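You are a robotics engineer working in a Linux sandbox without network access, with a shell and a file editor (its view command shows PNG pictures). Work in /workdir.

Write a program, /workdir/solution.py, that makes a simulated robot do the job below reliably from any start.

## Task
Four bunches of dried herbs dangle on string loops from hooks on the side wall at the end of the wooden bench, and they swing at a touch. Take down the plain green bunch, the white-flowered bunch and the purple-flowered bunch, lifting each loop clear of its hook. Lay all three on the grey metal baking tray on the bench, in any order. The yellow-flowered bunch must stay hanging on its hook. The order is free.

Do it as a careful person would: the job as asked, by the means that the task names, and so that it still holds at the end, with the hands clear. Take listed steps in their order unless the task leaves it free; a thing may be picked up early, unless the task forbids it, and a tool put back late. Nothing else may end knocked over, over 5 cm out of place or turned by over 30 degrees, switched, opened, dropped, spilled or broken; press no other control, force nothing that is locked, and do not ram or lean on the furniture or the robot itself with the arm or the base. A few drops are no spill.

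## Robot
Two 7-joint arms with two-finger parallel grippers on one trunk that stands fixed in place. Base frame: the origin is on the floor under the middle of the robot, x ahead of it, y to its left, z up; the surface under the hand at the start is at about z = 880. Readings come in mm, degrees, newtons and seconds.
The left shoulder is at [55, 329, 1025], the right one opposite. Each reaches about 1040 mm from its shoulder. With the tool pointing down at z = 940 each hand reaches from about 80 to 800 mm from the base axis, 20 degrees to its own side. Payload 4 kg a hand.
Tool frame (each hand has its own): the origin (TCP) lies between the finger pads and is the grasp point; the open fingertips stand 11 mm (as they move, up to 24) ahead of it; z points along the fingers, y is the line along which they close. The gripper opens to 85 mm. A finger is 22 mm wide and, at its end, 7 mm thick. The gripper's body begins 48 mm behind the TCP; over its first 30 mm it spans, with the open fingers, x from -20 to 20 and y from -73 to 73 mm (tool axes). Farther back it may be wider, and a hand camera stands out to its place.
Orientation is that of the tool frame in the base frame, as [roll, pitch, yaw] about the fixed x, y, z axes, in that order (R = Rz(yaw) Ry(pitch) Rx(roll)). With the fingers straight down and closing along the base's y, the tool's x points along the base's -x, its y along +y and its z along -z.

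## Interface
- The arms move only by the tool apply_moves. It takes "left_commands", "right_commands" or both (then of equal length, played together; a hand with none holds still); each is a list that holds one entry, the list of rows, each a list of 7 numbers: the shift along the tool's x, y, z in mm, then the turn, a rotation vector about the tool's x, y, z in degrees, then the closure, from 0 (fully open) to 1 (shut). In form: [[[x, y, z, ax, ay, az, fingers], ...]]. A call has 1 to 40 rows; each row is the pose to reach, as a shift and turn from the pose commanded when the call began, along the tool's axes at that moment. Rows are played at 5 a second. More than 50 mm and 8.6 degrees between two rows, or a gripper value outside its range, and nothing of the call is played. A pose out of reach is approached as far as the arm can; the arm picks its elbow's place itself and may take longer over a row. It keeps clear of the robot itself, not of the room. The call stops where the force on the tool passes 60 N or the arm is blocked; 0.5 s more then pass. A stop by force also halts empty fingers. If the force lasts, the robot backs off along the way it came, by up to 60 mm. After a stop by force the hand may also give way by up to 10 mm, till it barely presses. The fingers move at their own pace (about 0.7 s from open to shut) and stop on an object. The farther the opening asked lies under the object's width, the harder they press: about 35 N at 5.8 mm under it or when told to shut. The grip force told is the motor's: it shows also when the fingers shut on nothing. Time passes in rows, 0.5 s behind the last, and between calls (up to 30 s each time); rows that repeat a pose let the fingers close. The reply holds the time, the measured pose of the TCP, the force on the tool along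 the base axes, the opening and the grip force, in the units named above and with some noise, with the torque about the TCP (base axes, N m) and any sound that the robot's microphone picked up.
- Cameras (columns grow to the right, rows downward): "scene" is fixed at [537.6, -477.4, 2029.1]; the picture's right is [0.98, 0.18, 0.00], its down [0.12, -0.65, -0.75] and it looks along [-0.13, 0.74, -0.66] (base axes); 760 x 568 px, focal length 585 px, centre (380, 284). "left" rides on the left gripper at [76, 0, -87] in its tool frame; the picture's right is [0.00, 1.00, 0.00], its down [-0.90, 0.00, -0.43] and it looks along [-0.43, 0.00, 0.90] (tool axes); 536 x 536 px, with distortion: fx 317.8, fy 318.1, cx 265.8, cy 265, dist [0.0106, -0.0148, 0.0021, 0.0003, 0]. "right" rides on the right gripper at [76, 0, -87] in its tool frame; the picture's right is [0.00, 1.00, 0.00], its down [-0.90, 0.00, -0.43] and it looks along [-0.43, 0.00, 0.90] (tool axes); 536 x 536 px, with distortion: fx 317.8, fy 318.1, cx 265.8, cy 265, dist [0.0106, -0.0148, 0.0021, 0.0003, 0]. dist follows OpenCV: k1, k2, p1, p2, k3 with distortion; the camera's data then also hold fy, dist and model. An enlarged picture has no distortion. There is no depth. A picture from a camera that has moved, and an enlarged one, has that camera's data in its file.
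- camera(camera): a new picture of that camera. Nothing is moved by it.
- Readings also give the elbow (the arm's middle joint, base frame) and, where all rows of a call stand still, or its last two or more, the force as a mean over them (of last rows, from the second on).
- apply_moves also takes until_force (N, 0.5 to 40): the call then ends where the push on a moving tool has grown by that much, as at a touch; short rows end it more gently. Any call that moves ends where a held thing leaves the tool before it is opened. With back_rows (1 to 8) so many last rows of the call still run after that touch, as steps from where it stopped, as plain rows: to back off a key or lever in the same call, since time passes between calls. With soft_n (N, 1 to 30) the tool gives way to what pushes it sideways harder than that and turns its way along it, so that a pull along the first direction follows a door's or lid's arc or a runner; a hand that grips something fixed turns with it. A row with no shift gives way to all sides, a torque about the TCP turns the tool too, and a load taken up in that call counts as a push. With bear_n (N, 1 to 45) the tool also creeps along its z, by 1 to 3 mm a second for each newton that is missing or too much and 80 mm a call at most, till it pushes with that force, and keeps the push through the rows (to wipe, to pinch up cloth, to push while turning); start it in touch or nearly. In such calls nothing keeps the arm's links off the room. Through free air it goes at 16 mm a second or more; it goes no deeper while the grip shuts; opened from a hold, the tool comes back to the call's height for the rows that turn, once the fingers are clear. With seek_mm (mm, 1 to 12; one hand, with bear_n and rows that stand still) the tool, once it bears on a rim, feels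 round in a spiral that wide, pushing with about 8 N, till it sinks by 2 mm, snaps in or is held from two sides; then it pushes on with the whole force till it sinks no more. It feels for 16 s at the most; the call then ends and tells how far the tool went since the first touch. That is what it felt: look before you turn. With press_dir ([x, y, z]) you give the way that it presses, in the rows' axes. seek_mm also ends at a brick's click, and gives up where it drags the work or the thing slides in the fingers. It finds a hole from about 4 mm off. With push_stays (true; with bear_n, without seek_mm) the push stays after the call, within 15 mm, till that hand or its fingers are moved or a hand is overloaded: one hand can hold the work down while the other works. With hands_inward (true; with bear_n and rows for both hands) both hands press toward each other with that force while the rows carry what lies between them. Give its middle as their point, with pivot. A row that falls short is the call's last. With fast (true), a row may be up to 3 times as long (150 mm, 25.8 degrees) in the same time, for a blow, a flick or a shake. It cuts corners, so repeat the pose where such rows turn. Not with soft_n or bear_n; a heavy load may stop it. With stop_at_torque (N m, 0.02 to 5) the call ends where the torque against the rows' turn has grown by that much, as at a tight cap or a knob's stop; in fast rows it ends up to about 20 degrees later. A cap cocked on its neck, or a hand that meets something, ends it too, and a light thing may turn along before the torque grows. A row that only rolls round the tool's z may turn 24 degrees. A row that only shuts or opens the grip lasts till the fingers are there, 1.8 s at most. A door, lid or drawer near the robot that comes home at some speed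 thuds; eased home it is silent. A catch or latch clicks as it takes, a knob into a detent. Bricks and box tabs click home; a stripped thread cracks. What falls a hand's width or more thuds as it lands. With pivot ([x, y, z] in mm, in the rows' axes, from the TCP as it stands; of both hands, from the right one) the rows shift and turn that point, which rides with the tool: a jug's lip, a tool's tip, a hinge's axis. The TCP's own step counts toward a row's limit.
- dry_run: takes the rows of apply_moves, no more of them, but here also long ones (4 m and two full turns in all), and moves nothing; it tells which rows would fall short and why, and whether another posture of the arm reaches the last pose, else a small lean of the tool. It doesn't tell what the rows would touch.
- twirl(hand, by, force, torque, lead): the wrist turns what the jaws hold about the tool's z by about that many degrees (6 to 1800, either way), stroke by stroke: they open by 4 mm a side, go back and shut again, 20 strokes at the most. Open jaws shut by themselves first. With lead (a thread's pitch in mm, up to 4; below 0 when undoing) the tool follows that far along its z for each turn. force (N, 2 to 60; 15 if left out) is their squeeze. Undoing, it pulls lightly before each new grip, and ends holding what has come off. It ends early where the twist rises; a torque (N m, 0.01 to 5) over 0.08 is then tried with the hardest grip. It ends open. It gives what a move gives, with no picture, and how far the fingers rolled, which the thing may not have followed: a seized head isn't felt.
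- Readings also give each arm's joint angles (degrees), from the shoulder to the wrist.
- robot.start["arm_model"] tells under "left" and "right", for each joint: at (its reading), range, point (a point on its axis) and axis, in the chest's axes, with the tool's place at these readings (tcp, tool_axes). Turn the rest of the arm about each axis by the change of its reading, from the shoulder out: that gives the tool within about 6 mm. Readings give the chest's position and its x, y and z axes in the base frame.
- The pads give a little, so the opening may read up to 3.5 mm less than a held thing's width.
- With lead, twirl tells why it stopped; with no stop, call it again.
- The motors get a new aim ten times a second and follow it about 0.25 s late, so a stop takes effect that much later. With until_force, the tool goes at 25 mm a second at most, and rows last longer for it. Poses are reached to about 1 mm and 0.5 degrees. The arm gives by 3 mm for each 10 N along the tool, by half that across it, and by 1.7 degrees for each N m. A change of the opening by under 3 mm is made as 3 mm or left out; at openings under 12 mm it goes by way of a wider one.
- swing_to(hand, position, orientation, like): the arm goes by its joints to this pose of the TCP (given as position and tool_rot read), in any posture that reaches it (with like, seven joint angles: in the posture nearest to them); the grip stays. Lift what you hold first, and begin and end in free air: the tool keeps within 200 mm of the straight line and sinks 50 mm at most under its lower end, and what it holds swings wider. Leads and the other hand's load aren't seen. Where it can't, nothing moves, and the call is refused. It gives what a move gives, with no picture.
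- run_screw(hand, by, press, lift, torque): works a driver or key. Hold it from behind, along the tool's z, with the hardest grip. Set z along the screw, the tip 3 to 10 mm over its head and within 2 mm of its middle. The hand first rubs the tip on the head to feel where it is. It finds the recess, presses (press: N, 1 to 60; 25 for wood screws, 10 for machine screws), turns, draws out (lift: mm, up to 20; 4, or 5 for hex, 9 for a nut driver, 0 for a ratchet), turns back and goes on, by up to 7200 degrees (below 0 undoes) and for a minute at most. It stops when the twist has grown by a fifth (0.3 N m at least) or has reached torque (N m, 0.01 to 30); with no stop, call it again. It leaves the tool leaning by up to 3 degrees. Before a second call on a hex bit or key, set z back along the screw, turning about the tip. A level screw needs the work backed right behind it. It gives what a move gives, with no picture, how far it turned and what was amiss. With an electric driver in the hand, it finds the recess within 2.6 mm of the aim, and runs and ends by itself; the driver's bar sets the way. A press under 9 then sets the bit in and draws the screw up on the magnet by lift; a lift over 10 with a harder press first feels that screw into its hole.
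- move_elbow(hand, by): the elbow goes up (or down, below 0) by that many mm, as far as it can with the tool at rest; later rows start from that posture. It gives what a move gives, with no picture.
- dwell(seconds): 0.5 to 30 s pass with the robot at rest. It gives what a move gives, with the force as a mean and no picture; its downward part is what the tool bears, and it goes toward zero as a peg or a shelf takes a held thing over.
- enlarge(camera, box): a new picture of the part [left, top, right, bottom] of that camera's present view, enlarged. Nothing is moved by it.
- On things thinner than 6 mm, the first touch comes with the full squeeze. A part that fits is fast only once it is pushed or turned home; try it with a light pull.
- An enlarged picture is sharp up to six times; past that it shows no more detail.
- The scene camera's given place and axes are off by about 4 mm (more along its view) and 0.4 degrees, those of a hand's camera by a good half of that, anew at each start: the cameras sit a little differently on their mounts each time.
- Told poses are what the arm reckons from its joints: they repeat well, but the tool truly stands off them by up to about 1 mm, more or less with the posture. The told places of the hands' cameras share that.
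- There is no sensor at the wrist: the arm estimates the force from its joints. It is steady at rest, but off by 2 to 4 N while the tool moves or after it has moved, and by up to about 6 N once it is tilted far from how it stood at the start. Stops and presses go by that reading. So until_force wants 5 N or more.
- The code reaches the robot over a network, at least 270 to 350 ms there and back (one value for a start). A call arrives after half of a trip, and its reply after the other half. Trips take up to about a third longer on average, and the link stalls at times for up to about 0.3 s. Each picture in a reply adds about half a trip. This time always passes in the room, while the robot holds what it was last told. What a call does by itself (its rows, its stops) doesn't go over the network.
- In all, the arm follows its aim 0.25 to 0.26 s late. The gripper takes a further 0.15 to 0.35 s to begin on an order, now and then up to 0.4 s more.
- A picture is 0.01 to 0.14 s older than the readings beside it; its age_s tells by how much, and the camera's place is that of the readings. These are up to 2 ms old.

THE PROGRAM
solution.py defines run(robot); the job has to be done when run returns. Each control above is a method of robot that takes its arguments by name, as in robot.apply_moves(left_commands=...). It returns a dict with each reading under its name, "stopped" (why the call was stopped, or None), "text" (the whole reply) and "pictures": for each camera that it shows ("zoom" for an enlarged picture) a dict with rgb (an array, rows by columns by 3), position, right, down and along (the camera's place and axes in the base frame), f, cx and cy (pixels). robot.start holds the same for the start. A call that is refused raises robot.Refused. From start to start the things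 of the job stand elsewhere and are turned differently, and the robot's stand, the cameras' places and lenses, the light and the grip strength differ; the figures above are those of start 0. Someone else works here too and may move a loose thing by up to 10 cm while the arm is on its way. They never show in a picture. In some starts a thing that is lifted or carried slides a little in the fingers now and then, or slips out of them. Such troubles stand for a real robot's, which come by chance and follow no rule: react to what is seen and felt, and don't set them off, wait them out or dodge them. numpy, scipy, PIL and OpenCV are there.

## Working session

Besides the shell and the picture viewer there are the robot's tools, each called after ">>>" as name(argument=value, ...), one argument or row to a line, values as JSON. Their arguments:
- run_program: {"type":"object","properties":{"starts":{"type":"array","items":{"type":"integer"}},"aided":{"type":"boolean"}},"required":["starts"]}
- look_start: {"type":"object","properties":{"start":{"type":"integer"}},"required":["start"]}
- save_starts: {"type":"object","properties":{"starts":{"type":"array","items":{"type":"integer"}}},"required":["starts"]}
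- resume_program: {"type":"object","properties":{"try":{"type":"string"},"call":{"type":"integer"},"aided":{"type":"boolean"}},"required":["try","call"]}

Start 0 reads:
time: 0.0
left_position: [163.8, 655.7, 1129.8]
left_tool_rot: [180.0, 0.0, -180.0]
left_contact_force: [0.0, 0.0, 0.0]
left_ft_torque: [0.0, 0.0, 0.0]
left_grip_width: 85.0
left_gripper_force: 0.1
left_joint angles: [-101.6, 5.4, -32.3, 86.4, 2.9, 89.1, -110.6]
left_elbow: [47.0, 364.1, 1444.1]
right_position: [374.0, -335.5, 1129.4]
right_tool_rot: [180.0, 0.1, -180.0]
right_contact_force: [0.0, 0.0, 0.0]
right_ft_torque: [0.0, 0.0, 0.0]
right_grip_width: 85.0
right_gripper_force: 0.1
right_joint angles: [-109.7, -22.0, -76.3, 89.9, -21.5, 95.1, -147.6]
right_elbow: [104.9, -172.9, 1413.1]
chest position: [-0.0, 0.1, 1024.8]
chest axes: [[1.0, 0.0, 0.0], [0.0, 1.0, 0.0], [0.0, 0.0, 1.0]]
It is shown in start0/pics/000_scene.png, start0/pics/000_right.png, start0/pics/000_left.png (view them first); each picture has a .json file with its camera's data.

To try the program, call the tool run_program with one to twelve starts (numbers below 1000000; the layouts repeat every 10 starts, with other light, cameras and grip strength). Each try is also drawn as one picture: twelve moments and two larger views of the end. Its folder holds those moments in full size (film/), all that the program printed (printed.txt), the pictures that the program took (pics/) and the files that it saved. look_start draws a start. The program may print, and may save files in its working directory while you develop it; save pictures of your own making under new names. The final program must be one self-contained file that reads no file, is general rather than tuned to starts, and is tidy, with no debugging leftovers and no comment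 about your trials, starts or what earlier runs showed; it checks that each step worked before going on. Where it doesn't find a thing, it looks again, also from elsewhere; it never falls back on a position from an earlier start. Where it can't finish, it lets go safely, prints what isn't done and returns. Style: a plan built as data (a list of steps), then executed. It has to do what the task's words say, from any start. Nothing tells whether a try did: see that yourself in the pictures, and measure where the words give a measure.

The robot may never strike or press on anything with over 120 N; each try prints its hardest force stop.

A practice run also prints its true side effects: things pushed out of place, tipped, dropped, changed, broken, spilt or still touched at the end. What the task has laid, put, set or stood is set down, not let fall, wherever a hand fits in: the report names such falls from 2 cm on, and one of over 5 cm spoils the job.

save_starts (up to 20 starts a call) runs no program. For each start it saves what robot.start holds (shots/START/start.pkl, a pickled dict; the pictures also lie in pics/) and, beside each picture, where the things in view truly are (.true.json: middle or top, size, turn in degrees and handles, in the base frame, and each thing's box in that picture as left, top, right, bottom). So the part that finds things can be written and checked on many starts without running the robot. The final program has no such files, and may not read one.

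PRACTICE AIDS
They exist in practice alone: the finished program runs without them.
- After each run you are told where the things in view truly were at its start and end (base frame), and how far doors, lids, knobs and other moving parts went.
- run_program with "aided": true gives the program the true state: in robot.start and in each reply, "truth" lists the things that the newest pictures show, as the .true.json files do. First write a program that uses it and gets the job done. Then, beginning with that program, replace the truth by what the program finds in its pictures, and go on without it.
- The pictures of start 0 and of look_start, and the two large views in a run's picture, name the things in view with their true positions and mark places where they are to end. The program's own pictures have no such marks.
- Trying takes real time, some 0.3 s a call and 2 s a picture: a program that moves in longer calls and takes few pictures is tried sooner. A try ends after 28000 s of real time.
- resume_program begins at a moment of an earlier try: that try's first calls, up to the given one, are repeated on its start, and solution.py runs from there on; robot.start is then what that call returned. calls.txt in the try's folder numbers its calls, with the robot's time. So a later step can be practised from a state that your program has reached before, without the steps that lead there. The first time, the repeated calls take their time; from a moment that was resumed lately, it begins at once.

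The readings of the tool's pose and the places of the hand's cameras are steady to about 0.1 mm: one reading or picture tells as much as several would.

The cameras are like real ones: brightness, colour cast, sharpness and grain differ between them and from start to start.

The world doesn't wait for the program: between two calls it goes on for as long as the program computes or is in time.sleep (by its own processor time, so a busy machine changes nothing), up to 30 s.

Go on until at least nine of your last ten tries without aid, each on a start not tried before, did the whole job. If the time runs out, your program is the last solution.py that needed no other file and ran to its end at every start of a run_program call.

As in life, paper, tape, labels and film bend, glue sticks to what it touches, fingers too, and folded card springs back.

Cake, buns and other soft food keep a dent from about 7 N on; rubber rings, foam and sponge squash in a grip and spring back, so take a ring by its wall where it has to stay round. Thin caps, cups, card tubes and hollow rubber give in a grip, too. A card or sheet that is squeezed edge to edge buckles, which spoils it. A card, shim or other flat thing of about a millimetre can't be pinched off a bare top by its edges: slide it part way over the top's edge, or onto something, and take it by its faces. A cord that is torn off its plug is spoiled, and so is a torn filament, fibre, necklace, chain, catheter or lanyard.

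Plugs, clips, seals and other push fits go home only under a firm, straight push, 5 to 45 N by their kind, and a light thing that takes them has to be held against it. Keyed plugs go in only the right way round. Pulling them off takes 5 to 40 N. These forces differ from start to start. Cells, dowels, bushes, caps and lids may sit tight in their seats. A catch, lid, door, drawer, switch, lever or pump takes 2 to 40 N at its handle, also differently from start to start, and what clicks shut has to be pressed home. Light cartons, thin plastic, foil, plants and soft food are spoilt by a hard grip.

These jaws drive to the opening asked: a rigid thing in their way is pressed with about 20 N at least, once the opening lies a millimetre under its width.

```bash
cd /workdir && ls -laR . | head -50 && cat start0/pics/*.json
```

```text
.:
total 16
drwxr-xr-x  4 agent agent 4096 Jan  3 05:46 .
drwxr-xr-x 22 root  root  4096 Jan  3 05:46 ..
drwxr-xr-x  2 agent agent 4096 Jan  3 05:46 pics
drwxr-xr-x  3 agent agent 4096 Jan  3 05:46 start0

./pics:
total 8
drwxr-xr-x 2 agent agent 4096 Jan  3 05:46 .
drwxr-xr-x 4 agent agent 4096 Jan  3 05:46 ..

./start0:
total 12
drwxr-xr-x 3 agent agent 4096 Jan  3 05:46 .
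drwxr-xr-x 4 agent agent 4096 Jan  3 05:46 ..
drwxr-xr-x 2 agent agent 4096 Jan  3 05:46 pics

./start0/pics:
total 1424
drwxr-xr-x 2 agent agent   4096 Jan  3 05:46 .
drwxr-xr-x 3 agent agent   4096 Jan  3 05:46 ..
-rw-r--r-- 1 agent agent    270 Jan  1  1970 000_left.json
-rw-r--r-- 1 agent agent 369319 Jan  1  1970 000_left.png
-rw-r--r-- 1 agent agent    272 Jan  1  1970 000_right.json
-rw-r--r-- 1 agent agent 411981 Jan  1  1970 000_right.png
-rw-r--r-- 1 agent agent    195 Jan  1  1970 000_scene.json
-rw-r--r-- 1 agent agent 647678 Jan  1  1970 000_scene.png
{"position": [88.7, 654.3, 1217.8], "right": [-0.0004, 1.0, 0.001], "down": [0.9022, -0.0001, 0.4312], "along": [0.4312, 0.0011, -0.9022], "f": 317.8, "cx": 265.8, "cy": 265.0, "fy": 318.1, "dist": [0.0106, -0.0148, 0.0021, 0.0003, 0], "model": "radial", "age_s": 0.045}{"position": [298.6, -334.6, 1216.5], "right": [-0.0012, 1.0, 0.0007], "down": [0.9015, 0.0007, 0.4328], "along": [0.4328, 0.0011, -0.9015], "f": 317.8, "cx": 265.8, "cy": 265.0, "fy": 318.1, "dist": [0.0106, -0.0148, 0.0021, 0.0003, 0], "model": "radial", "age_s": 0.024}{"position": [537.6, -477.4, 2029.1], "right": [0.9846, 0.1751, 0.0], "down": [0.1161, -0.6527, -0.7486], "along": [-0.1311, 0.7371, -0.663], "f": 585.0, "cx": 380.0, "cy": 284.0, "age_s": 0.022}
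```

View /workdir/start0/pics/000_scene.png

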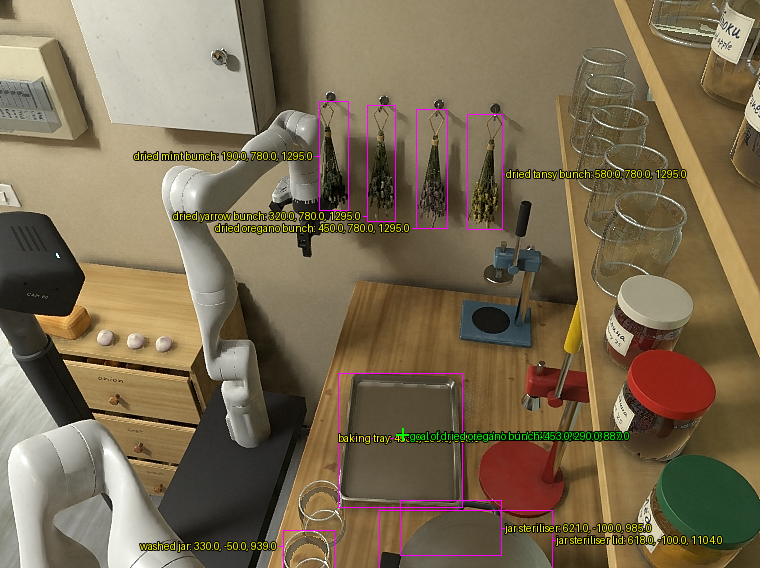

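View /workdir/start0/pics/000_right.png

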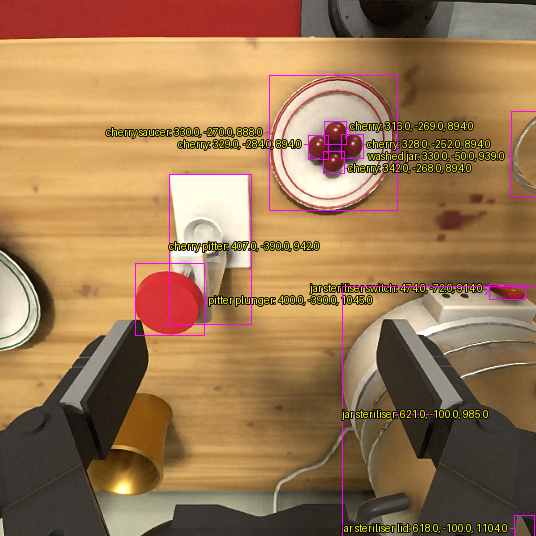

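View /workdir/start0/pics/000_left.png

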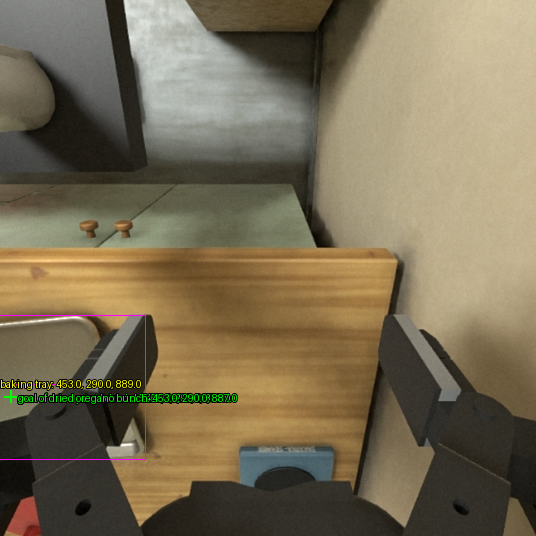

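>>> save_starts(
  starts=[0,1,2,3,4,5,6,7,8,9,10,11,12,13,14,15,16,17,18,19],
)

```text
shots/0: start.pkl, pics/000_scene.true.json, pics/000_right.true.json, pics/000_left.true.json
shots/1: start.pkl, pics/000_scene.true.json, pics/000_right.true.json, pics/000_left.true.json
shots/2: start.pkl, pics/000_scene.true.json, pics/000_right.true.json, pics/000_left.true.json
shots/3: start.pkl, pics/000_scene.true.json, pics/000_right.true.json, pics/000_left.true.json
shots/4: start.pkl, pics/000_scene.true.json, pics/000_right.true.json, pics/000_left.true.json
shots/5: start.pkl, pics/000_scene.true.json, pics/000_right.true.json, pics/000_left.true.json
shots/6: start.pkl, pics/000_scene.true.json, pics/000_right.true.json, pics/000_left.true.json
shots/7: start.pkl, pics/000_scene.true.json, pics/000_right.true.json, pics/000_left.true.json
shots/8: start.pkl, pics/000_scene.true.json, pics/000_right.true.json, pics/000_left.true.json
shots/9: start.pkl, pics/000_scene.true.json, pics/000_right.true.json, pics/000_left.true.json
shots/10: start.pkl, pics/000_scene.true.json, pics/000_right.true.json, pics/000_left.true.json
shots/11: start.pkl, pics/000_scene.true.json, pics/000_right.true.json, pics/000_left.true.json
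shots/12: start.pkl, pics/000_scene.true.json, pics/000_right.true.json, pics/000_left.true.json
shots/13: start.pkl, pics/000_scene.true.json, pics/000_right.true.json, pics/000_left.true.json
shots/14: start.pkl, pics/000_scene.true.json, pics/000_right.true.json, pics/000_left.true.json
shots/15: start.pkl, pics/000_scene.true.json, pics/000_right.true.json, pics/000_left.true.json
shots/16: start.pkl, pics/000_scene.true.json, pics/000_right.true.json, pics/000_left.true.json
shots/17: start.pkl, pics/000_scene.true.json, pics/000_right.true.json, pics/000_left.true.json
shots/18: start.pkl, pics/000_scene.true.json, pics/000_right.true.json, pics/000_left.true.json
shots/19: start.pkl, pics/000_scene.true.json, pics/000_right.true.json, pics/000_left.true.json
```

```bash
cd /workdir && ls shots/0 shots/0/pics && cat shots/0/pics/000_scene.true.json && python3 -c "
import pickle
d=pickle.load(open('shots/0/start.pkl','rb'))
for k,v in d.items():
    if k=='pictures':
        for c,p in v.items():
            print(c,{a:(b if a!='rgb' else b.shape) for a,b in p.items()})
    else: print(k,v)
"; nproc; free -g; python3 -c "import cv2,scipy,numpy;print(cv2.__version__,scipy.__version__,numpy.__version__)"; pip list 2>/dev/null
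```

```text
shots/0:
pics
start.pkl

shots/0/pics:
000_left.json
000_left.png
000_left.true.json
000_right.json
000_right.png
000_right.true.json
000_scene.json
000_scene.png
000_scene.true.json
{"time_s": 0.0, "things": [{"name": "dried mint bunch", "centre": [190.0, 780.0, 1295.0], "size": [84.0, 84.0, 309.0], "yaw": 0.0, "tilt": 0, "foot_top_z": [1141.0, 1450.0], "handles": [[190.0, 780.0, 1367.0]], "box": [319, 101, 348, 210]}, {"name": "baking tray", "centre": [453.0, 290.0, 889.0], "size": [340.0, 260.0, 18.0], "yaw": -83.0, "tilt": 0, "foot_top_z": [880.0, 898.0], "box": [338, 373, 462, 507]}, {"name": "dried yarrow bunch", "centre": [320.0, 780.0, 1295.0], "size": [84.0, 84.0, 309.0], "yaw": 0.0, "tilt": 0, "foot_top_z": [1141.0, 1450.0], "handles": [[320.0, 780.0, 1367.0]], "box": [367, 105, 395, 221]}, {"name": "dried oregano bunch", "centre": [450.0, 780.0, 1295.0], "size": [84.0, 84.0, 309.0], "yaw": 0.0, "tilt": 0, "foot_top_z": [1141.0, 1450.0], "handles": [[450.0, 780.0, 1367.0]], "box": [416, 109, 447, 228]}, {"name": "dried tansy bunch", "centre": [580.0, 780.0, 1295.0], "size": [84.0, 84.0, 309.0], "yaw": 0.0, "tilt": 0, "foot_top_z": [1141.0, 1450.0], "handles": [[580.0, 780.0, 1367.0]], "box": [467, 114, 502, 229]}, {"name": "pitter plunger", "centre": [400.0, -390.0, 1045.0], "handles": [[400.0, -390.0, 1059.0]], "moves": "slides", "axis": [0.0, 0.0, -1.0], "now": -0.0, "shut_open": [0.0, 36.0]}, {"name": "cherry pitter", "centre": [407.0, -390.0, 942.0], "size": [80.0, 105.0, 125.0], "yaw": -90.0, "tilt": 0, "foot_top_z": [880.0, 1005.0]}, {"name": "cherry", "centre": [329.0, -284.0, 894.0], "size": [21.0, 20.0, 19.0], "yaw": -6.0, "tilt": 22, "foot_top_z": [880.0, 908.0]}, {"name": "cherry", "centre": [342.0, -268.0, 894.0], "size": [21.0, 20.0, 19.0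], "yaw": 86.0, "tilt": 32, "foot_top_z": [879.0, 909.0]}, {"name": "cherry", "centre": [316.0, -269.0, 894.0], "size": [21.0, 20.0, 19.0], "yaw": -103.0, "tilt": 22, "foot_top_z": [880.0, 908.0]}, {"name": "cherry", "centre": [328.0, -252.0, 894.0], "size": [21.0, 20.0, 19.0], "yaw": 176.0, "tilt": 16, "foot_top_z": [881.0, 907.0]}, {"name": "cherry saucer", "centre": [330.0, -270.0, 888.0], "size": [120.0, 114.0, 16.0], "yaw": -90.0, "tilt": 0, "foot_top_z": [880.0, 896.0]}, {"name": "jar steriliser lid", "centre": [618.0, -100.0, 1104.0], "handles": [[479.0, -100.0, 1098.0]], "moves": "turns", "axis": [0.0, 1.0, 0.0], "pivot": [757.0, -100.0, 1097.0], "now": -0.0, "shut_open": [0.0, 92.0], "box": [379, 510, 552, 568]}, {"name": "washed jar", "centre": [330.0, -50.0, 939.0], "size": [88.0, 88.0, 118.0], "yaw": -90.0, "tilt": 0, "foot_top_z": [880.0, 998.0], "box": [283, 530, 334, 568]}, {"name": "jar steriliser switch", "centre": [474.0, -72.0, 914.0], "handles": [[470.0, -72.0, 913.0]], "moves": "turns", "axis": [0.0, 1.0, 0.0], "pivot": [476.0, -72.0, 914.0], "now": -12.0, "shut_open": [-12.0, 12.0]}, {"name": "jar steriliser", "centre": [621.0, -100.0, 985.0], "size": [326.0, 284.0, 210.0], "yaw": -90.0, "tilt": 0, "foot_top_z": [880.0, 1090.0], "box": [400, 500, 501, 555]}]}stopped None
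text time: 0.0
left_position: [163.8, 655.7, 1129.8]
left_tool_rot: [180.0, 0.0, -180.0]
left_contact_force: [0.0, 0.0, 0.0]
left_ft_torque: [0.0, 0.0, 0.0]
left_grip_width: 85.0
left_gripper_force: 0.1
left_joint angles: [-101.6, 5.4, -32.3, 86.4, 2.9, 89.1, -110.6]
left_elbow: [47.0, 364.1, 1444.1]
right_position: [374.0, -335.5, 1129.4]
right_tool_rot: [180.0, 0.1, -180.0]
right_contact_force: [0.0, 0.0, 0.0]
right_ft_torque: [0.0, 0.0, 0.0]
right_grip_width: 85.0
right_gripper_force: 0.1
right_joint angles: [-109.7, -22.0, -76.3, 89.9, -21.5, 95.1, -147.6]
right_elbow: [104.9, -172.9, 1413.1]
chest position: [-0.0, 0.1, 1024.8]
chest axes: [[1.0, 0.0, 0.0], [0.0, 1.0, 0.0], [0.0, 0.0, 1.0]]
time 0.0
left_position [163.8, 655.7, 1129.8]
left_tool_rot [180.0, 0.0, -180.0]
left_contact_force [0.0, 0.0, 0.0]
left_ft_torque [0.0, 0.0, 0.0]
left_grip_width 85.0
left_gripper_force 0.1
left_joint angles [-101.6, 5.4, -32.3, 86.4, 2.9, 89.1, -110.6]
left_elbow [47.0, 364.1, 1444.1]
right_position [374.0, -335.5, 1129.4]
right_tool_rot [180.0, 0.1, -180.0]
right_contact_force [0.0, 0.0, 0.0]
right_ft_torque [0.0, 0.0, 0.0]
right_grip_width 85.0
right_gripper_force 0.1
right_joint angles [-109.7, -22.0, -76.3, 89.9, -21.5, 95.1, -147.6]
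right_elbow [104.9, -172.9, 1413.1]
chest position [-0.0, 0.1, 1024.8]
chest axes [[1.0, 0.0, 0.0], [0.0, 1.0, 0.0], [0.0, 0.0, 1.0]]
scene {'position': array([ 537.6, -477.4, 2029.1]), 'right': array([0.9846, 0.1751, 0.    ]), 'down': array([ 0.1161, -0.6527, -0.7486]), 'along': array([-0.1311,  0.7371, -0.663 ]), 'f': 585.0, 'cx': 380.0, 'cy': 284.0, 'age_s': 0.022, 'rgb': (568, 760, 3)}
right {'position': array([ 298.6, -334.6, 1216.5]), 'right': array([-1.2e-03,  1.0e+00,  7.0e-04]), 'down': array([9.015e-01, 7.000e-04, 4.328e-01]), 'along': array([ 0.4328,  0.0011, -0.9015]), 'f': 317.8, 'cx': 265.8, 'cy': 265.0, 'fy': 318.1, 'dist': array([ 0.0106, -0.0148,  0.0021,  0.0003,  0.    ]), 'model': 'radial', 'age_s': 0.024, 'rgb': (536, 536, 3)}
left {'position': array([  88.7,  654.3, 1217.8]), 'right': array([-4.e-04,  1.e+00,  1.e-03]), 'down': array([ 9.022e-01, -1.000e-04,  4.312e-01]), 'along': array([ 0.4312,  0.0011, -0.9022]), 'f': 317.8, 'cx': 265.8, 'cy': 265.0, 'fy': 318.1, 'dist': array([ 0.0106, -0.0148,  0.0021,  0.0003,  0.    ]), 'model': 'radial', 'age_s': 0.045, 'rgb': (536, 536, 3)}
arm_model {'left': {'at': [-101.61, 5.35, -32.31, 86.41, 2.85, 89.05, -110.63], 'range': [[-175.0, 175.0], [-126.0, 126.0], [-175.0, 175.0], [2.0, 145.0], [-175.0, 175.0], [-117.0, 117.0], [-175.0, 175.0]], 'point': [[60.0, 330.0, -128.4], [54.7, 328.9, 0.0], [44.5, 346.9, 209.5], [46.6, 363.8, 419.2], [126.0, 556.6, 416.2], [163.5, 655.7, 414.4], [163.7, 655.6, 247.0]], 'axis': [[0.0, 0.0, -1.0], [-0.9795, -0.2012, 0.0], [-0.0188, 0.0913, 0.9956], [-0.9349, 0.3513, -0.0498], [0.3524, 0.9357, -0.0164], [-0.9358, 0.3525, -0.0001], [0.0001, 0.0001, -1.0]], 'slides': [False, False, False, False, False, False, False], 'tcp': [163.7, 655.7, 104.9], 'tool_axes': [[-1.0, 0.0003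, -0.0001], [0.0003, 1.0, 0.0001], [0.0001, 0.0001, -1.0]]}, 'right': {'at': [-109.72, -22.01, -76.3, 89.85, -21.48, 95.15, -147.57], 'range': [[-175.0, 175.0], [-126.0, 126.0], [-175.0, 175.0], [2.0, 145.0], [-175.0, 175.0], [-117.0, 117.0], [-175.0, 175.0]], 'point': [[60.0, -330.0, -128.4], [54.9, -328.2, 0.0], [75.5, -251.8, 195.1], [105.5, -172.7, 387.8], [284.1, -279.1, 404.5], [373.3, -335.4, 414.1], [373.6, -335.3, 246.7]], 'axis': [[0.0, 0.0, 1.0], [0.9414, -0.3374, 0.0], [-0.1264, -0.3527, -0.9271], [0.5269, 0.768, -0.364], [-0.8408, 0.5336, -0.0912], [0.5358, 0.8443, 0.0006], [-0.0016, 0.0002, 1.0]], 'slides': [False, False, False, False, False, False, False], 'tcp': [373.8, -335.4, 104.6], 'tool_axes': [[-1.0, -0.0006, -0.0016], [-0.0006, 1.0, -0.0002], [0.0016, -0.0002, -1.0]]}}
2
               total        used        free      shared  buff/cache   available
Mem:               3           0           3           0           0           3
Swap:              0           0           0
4.12.0 1.16.1 2.3.5
```

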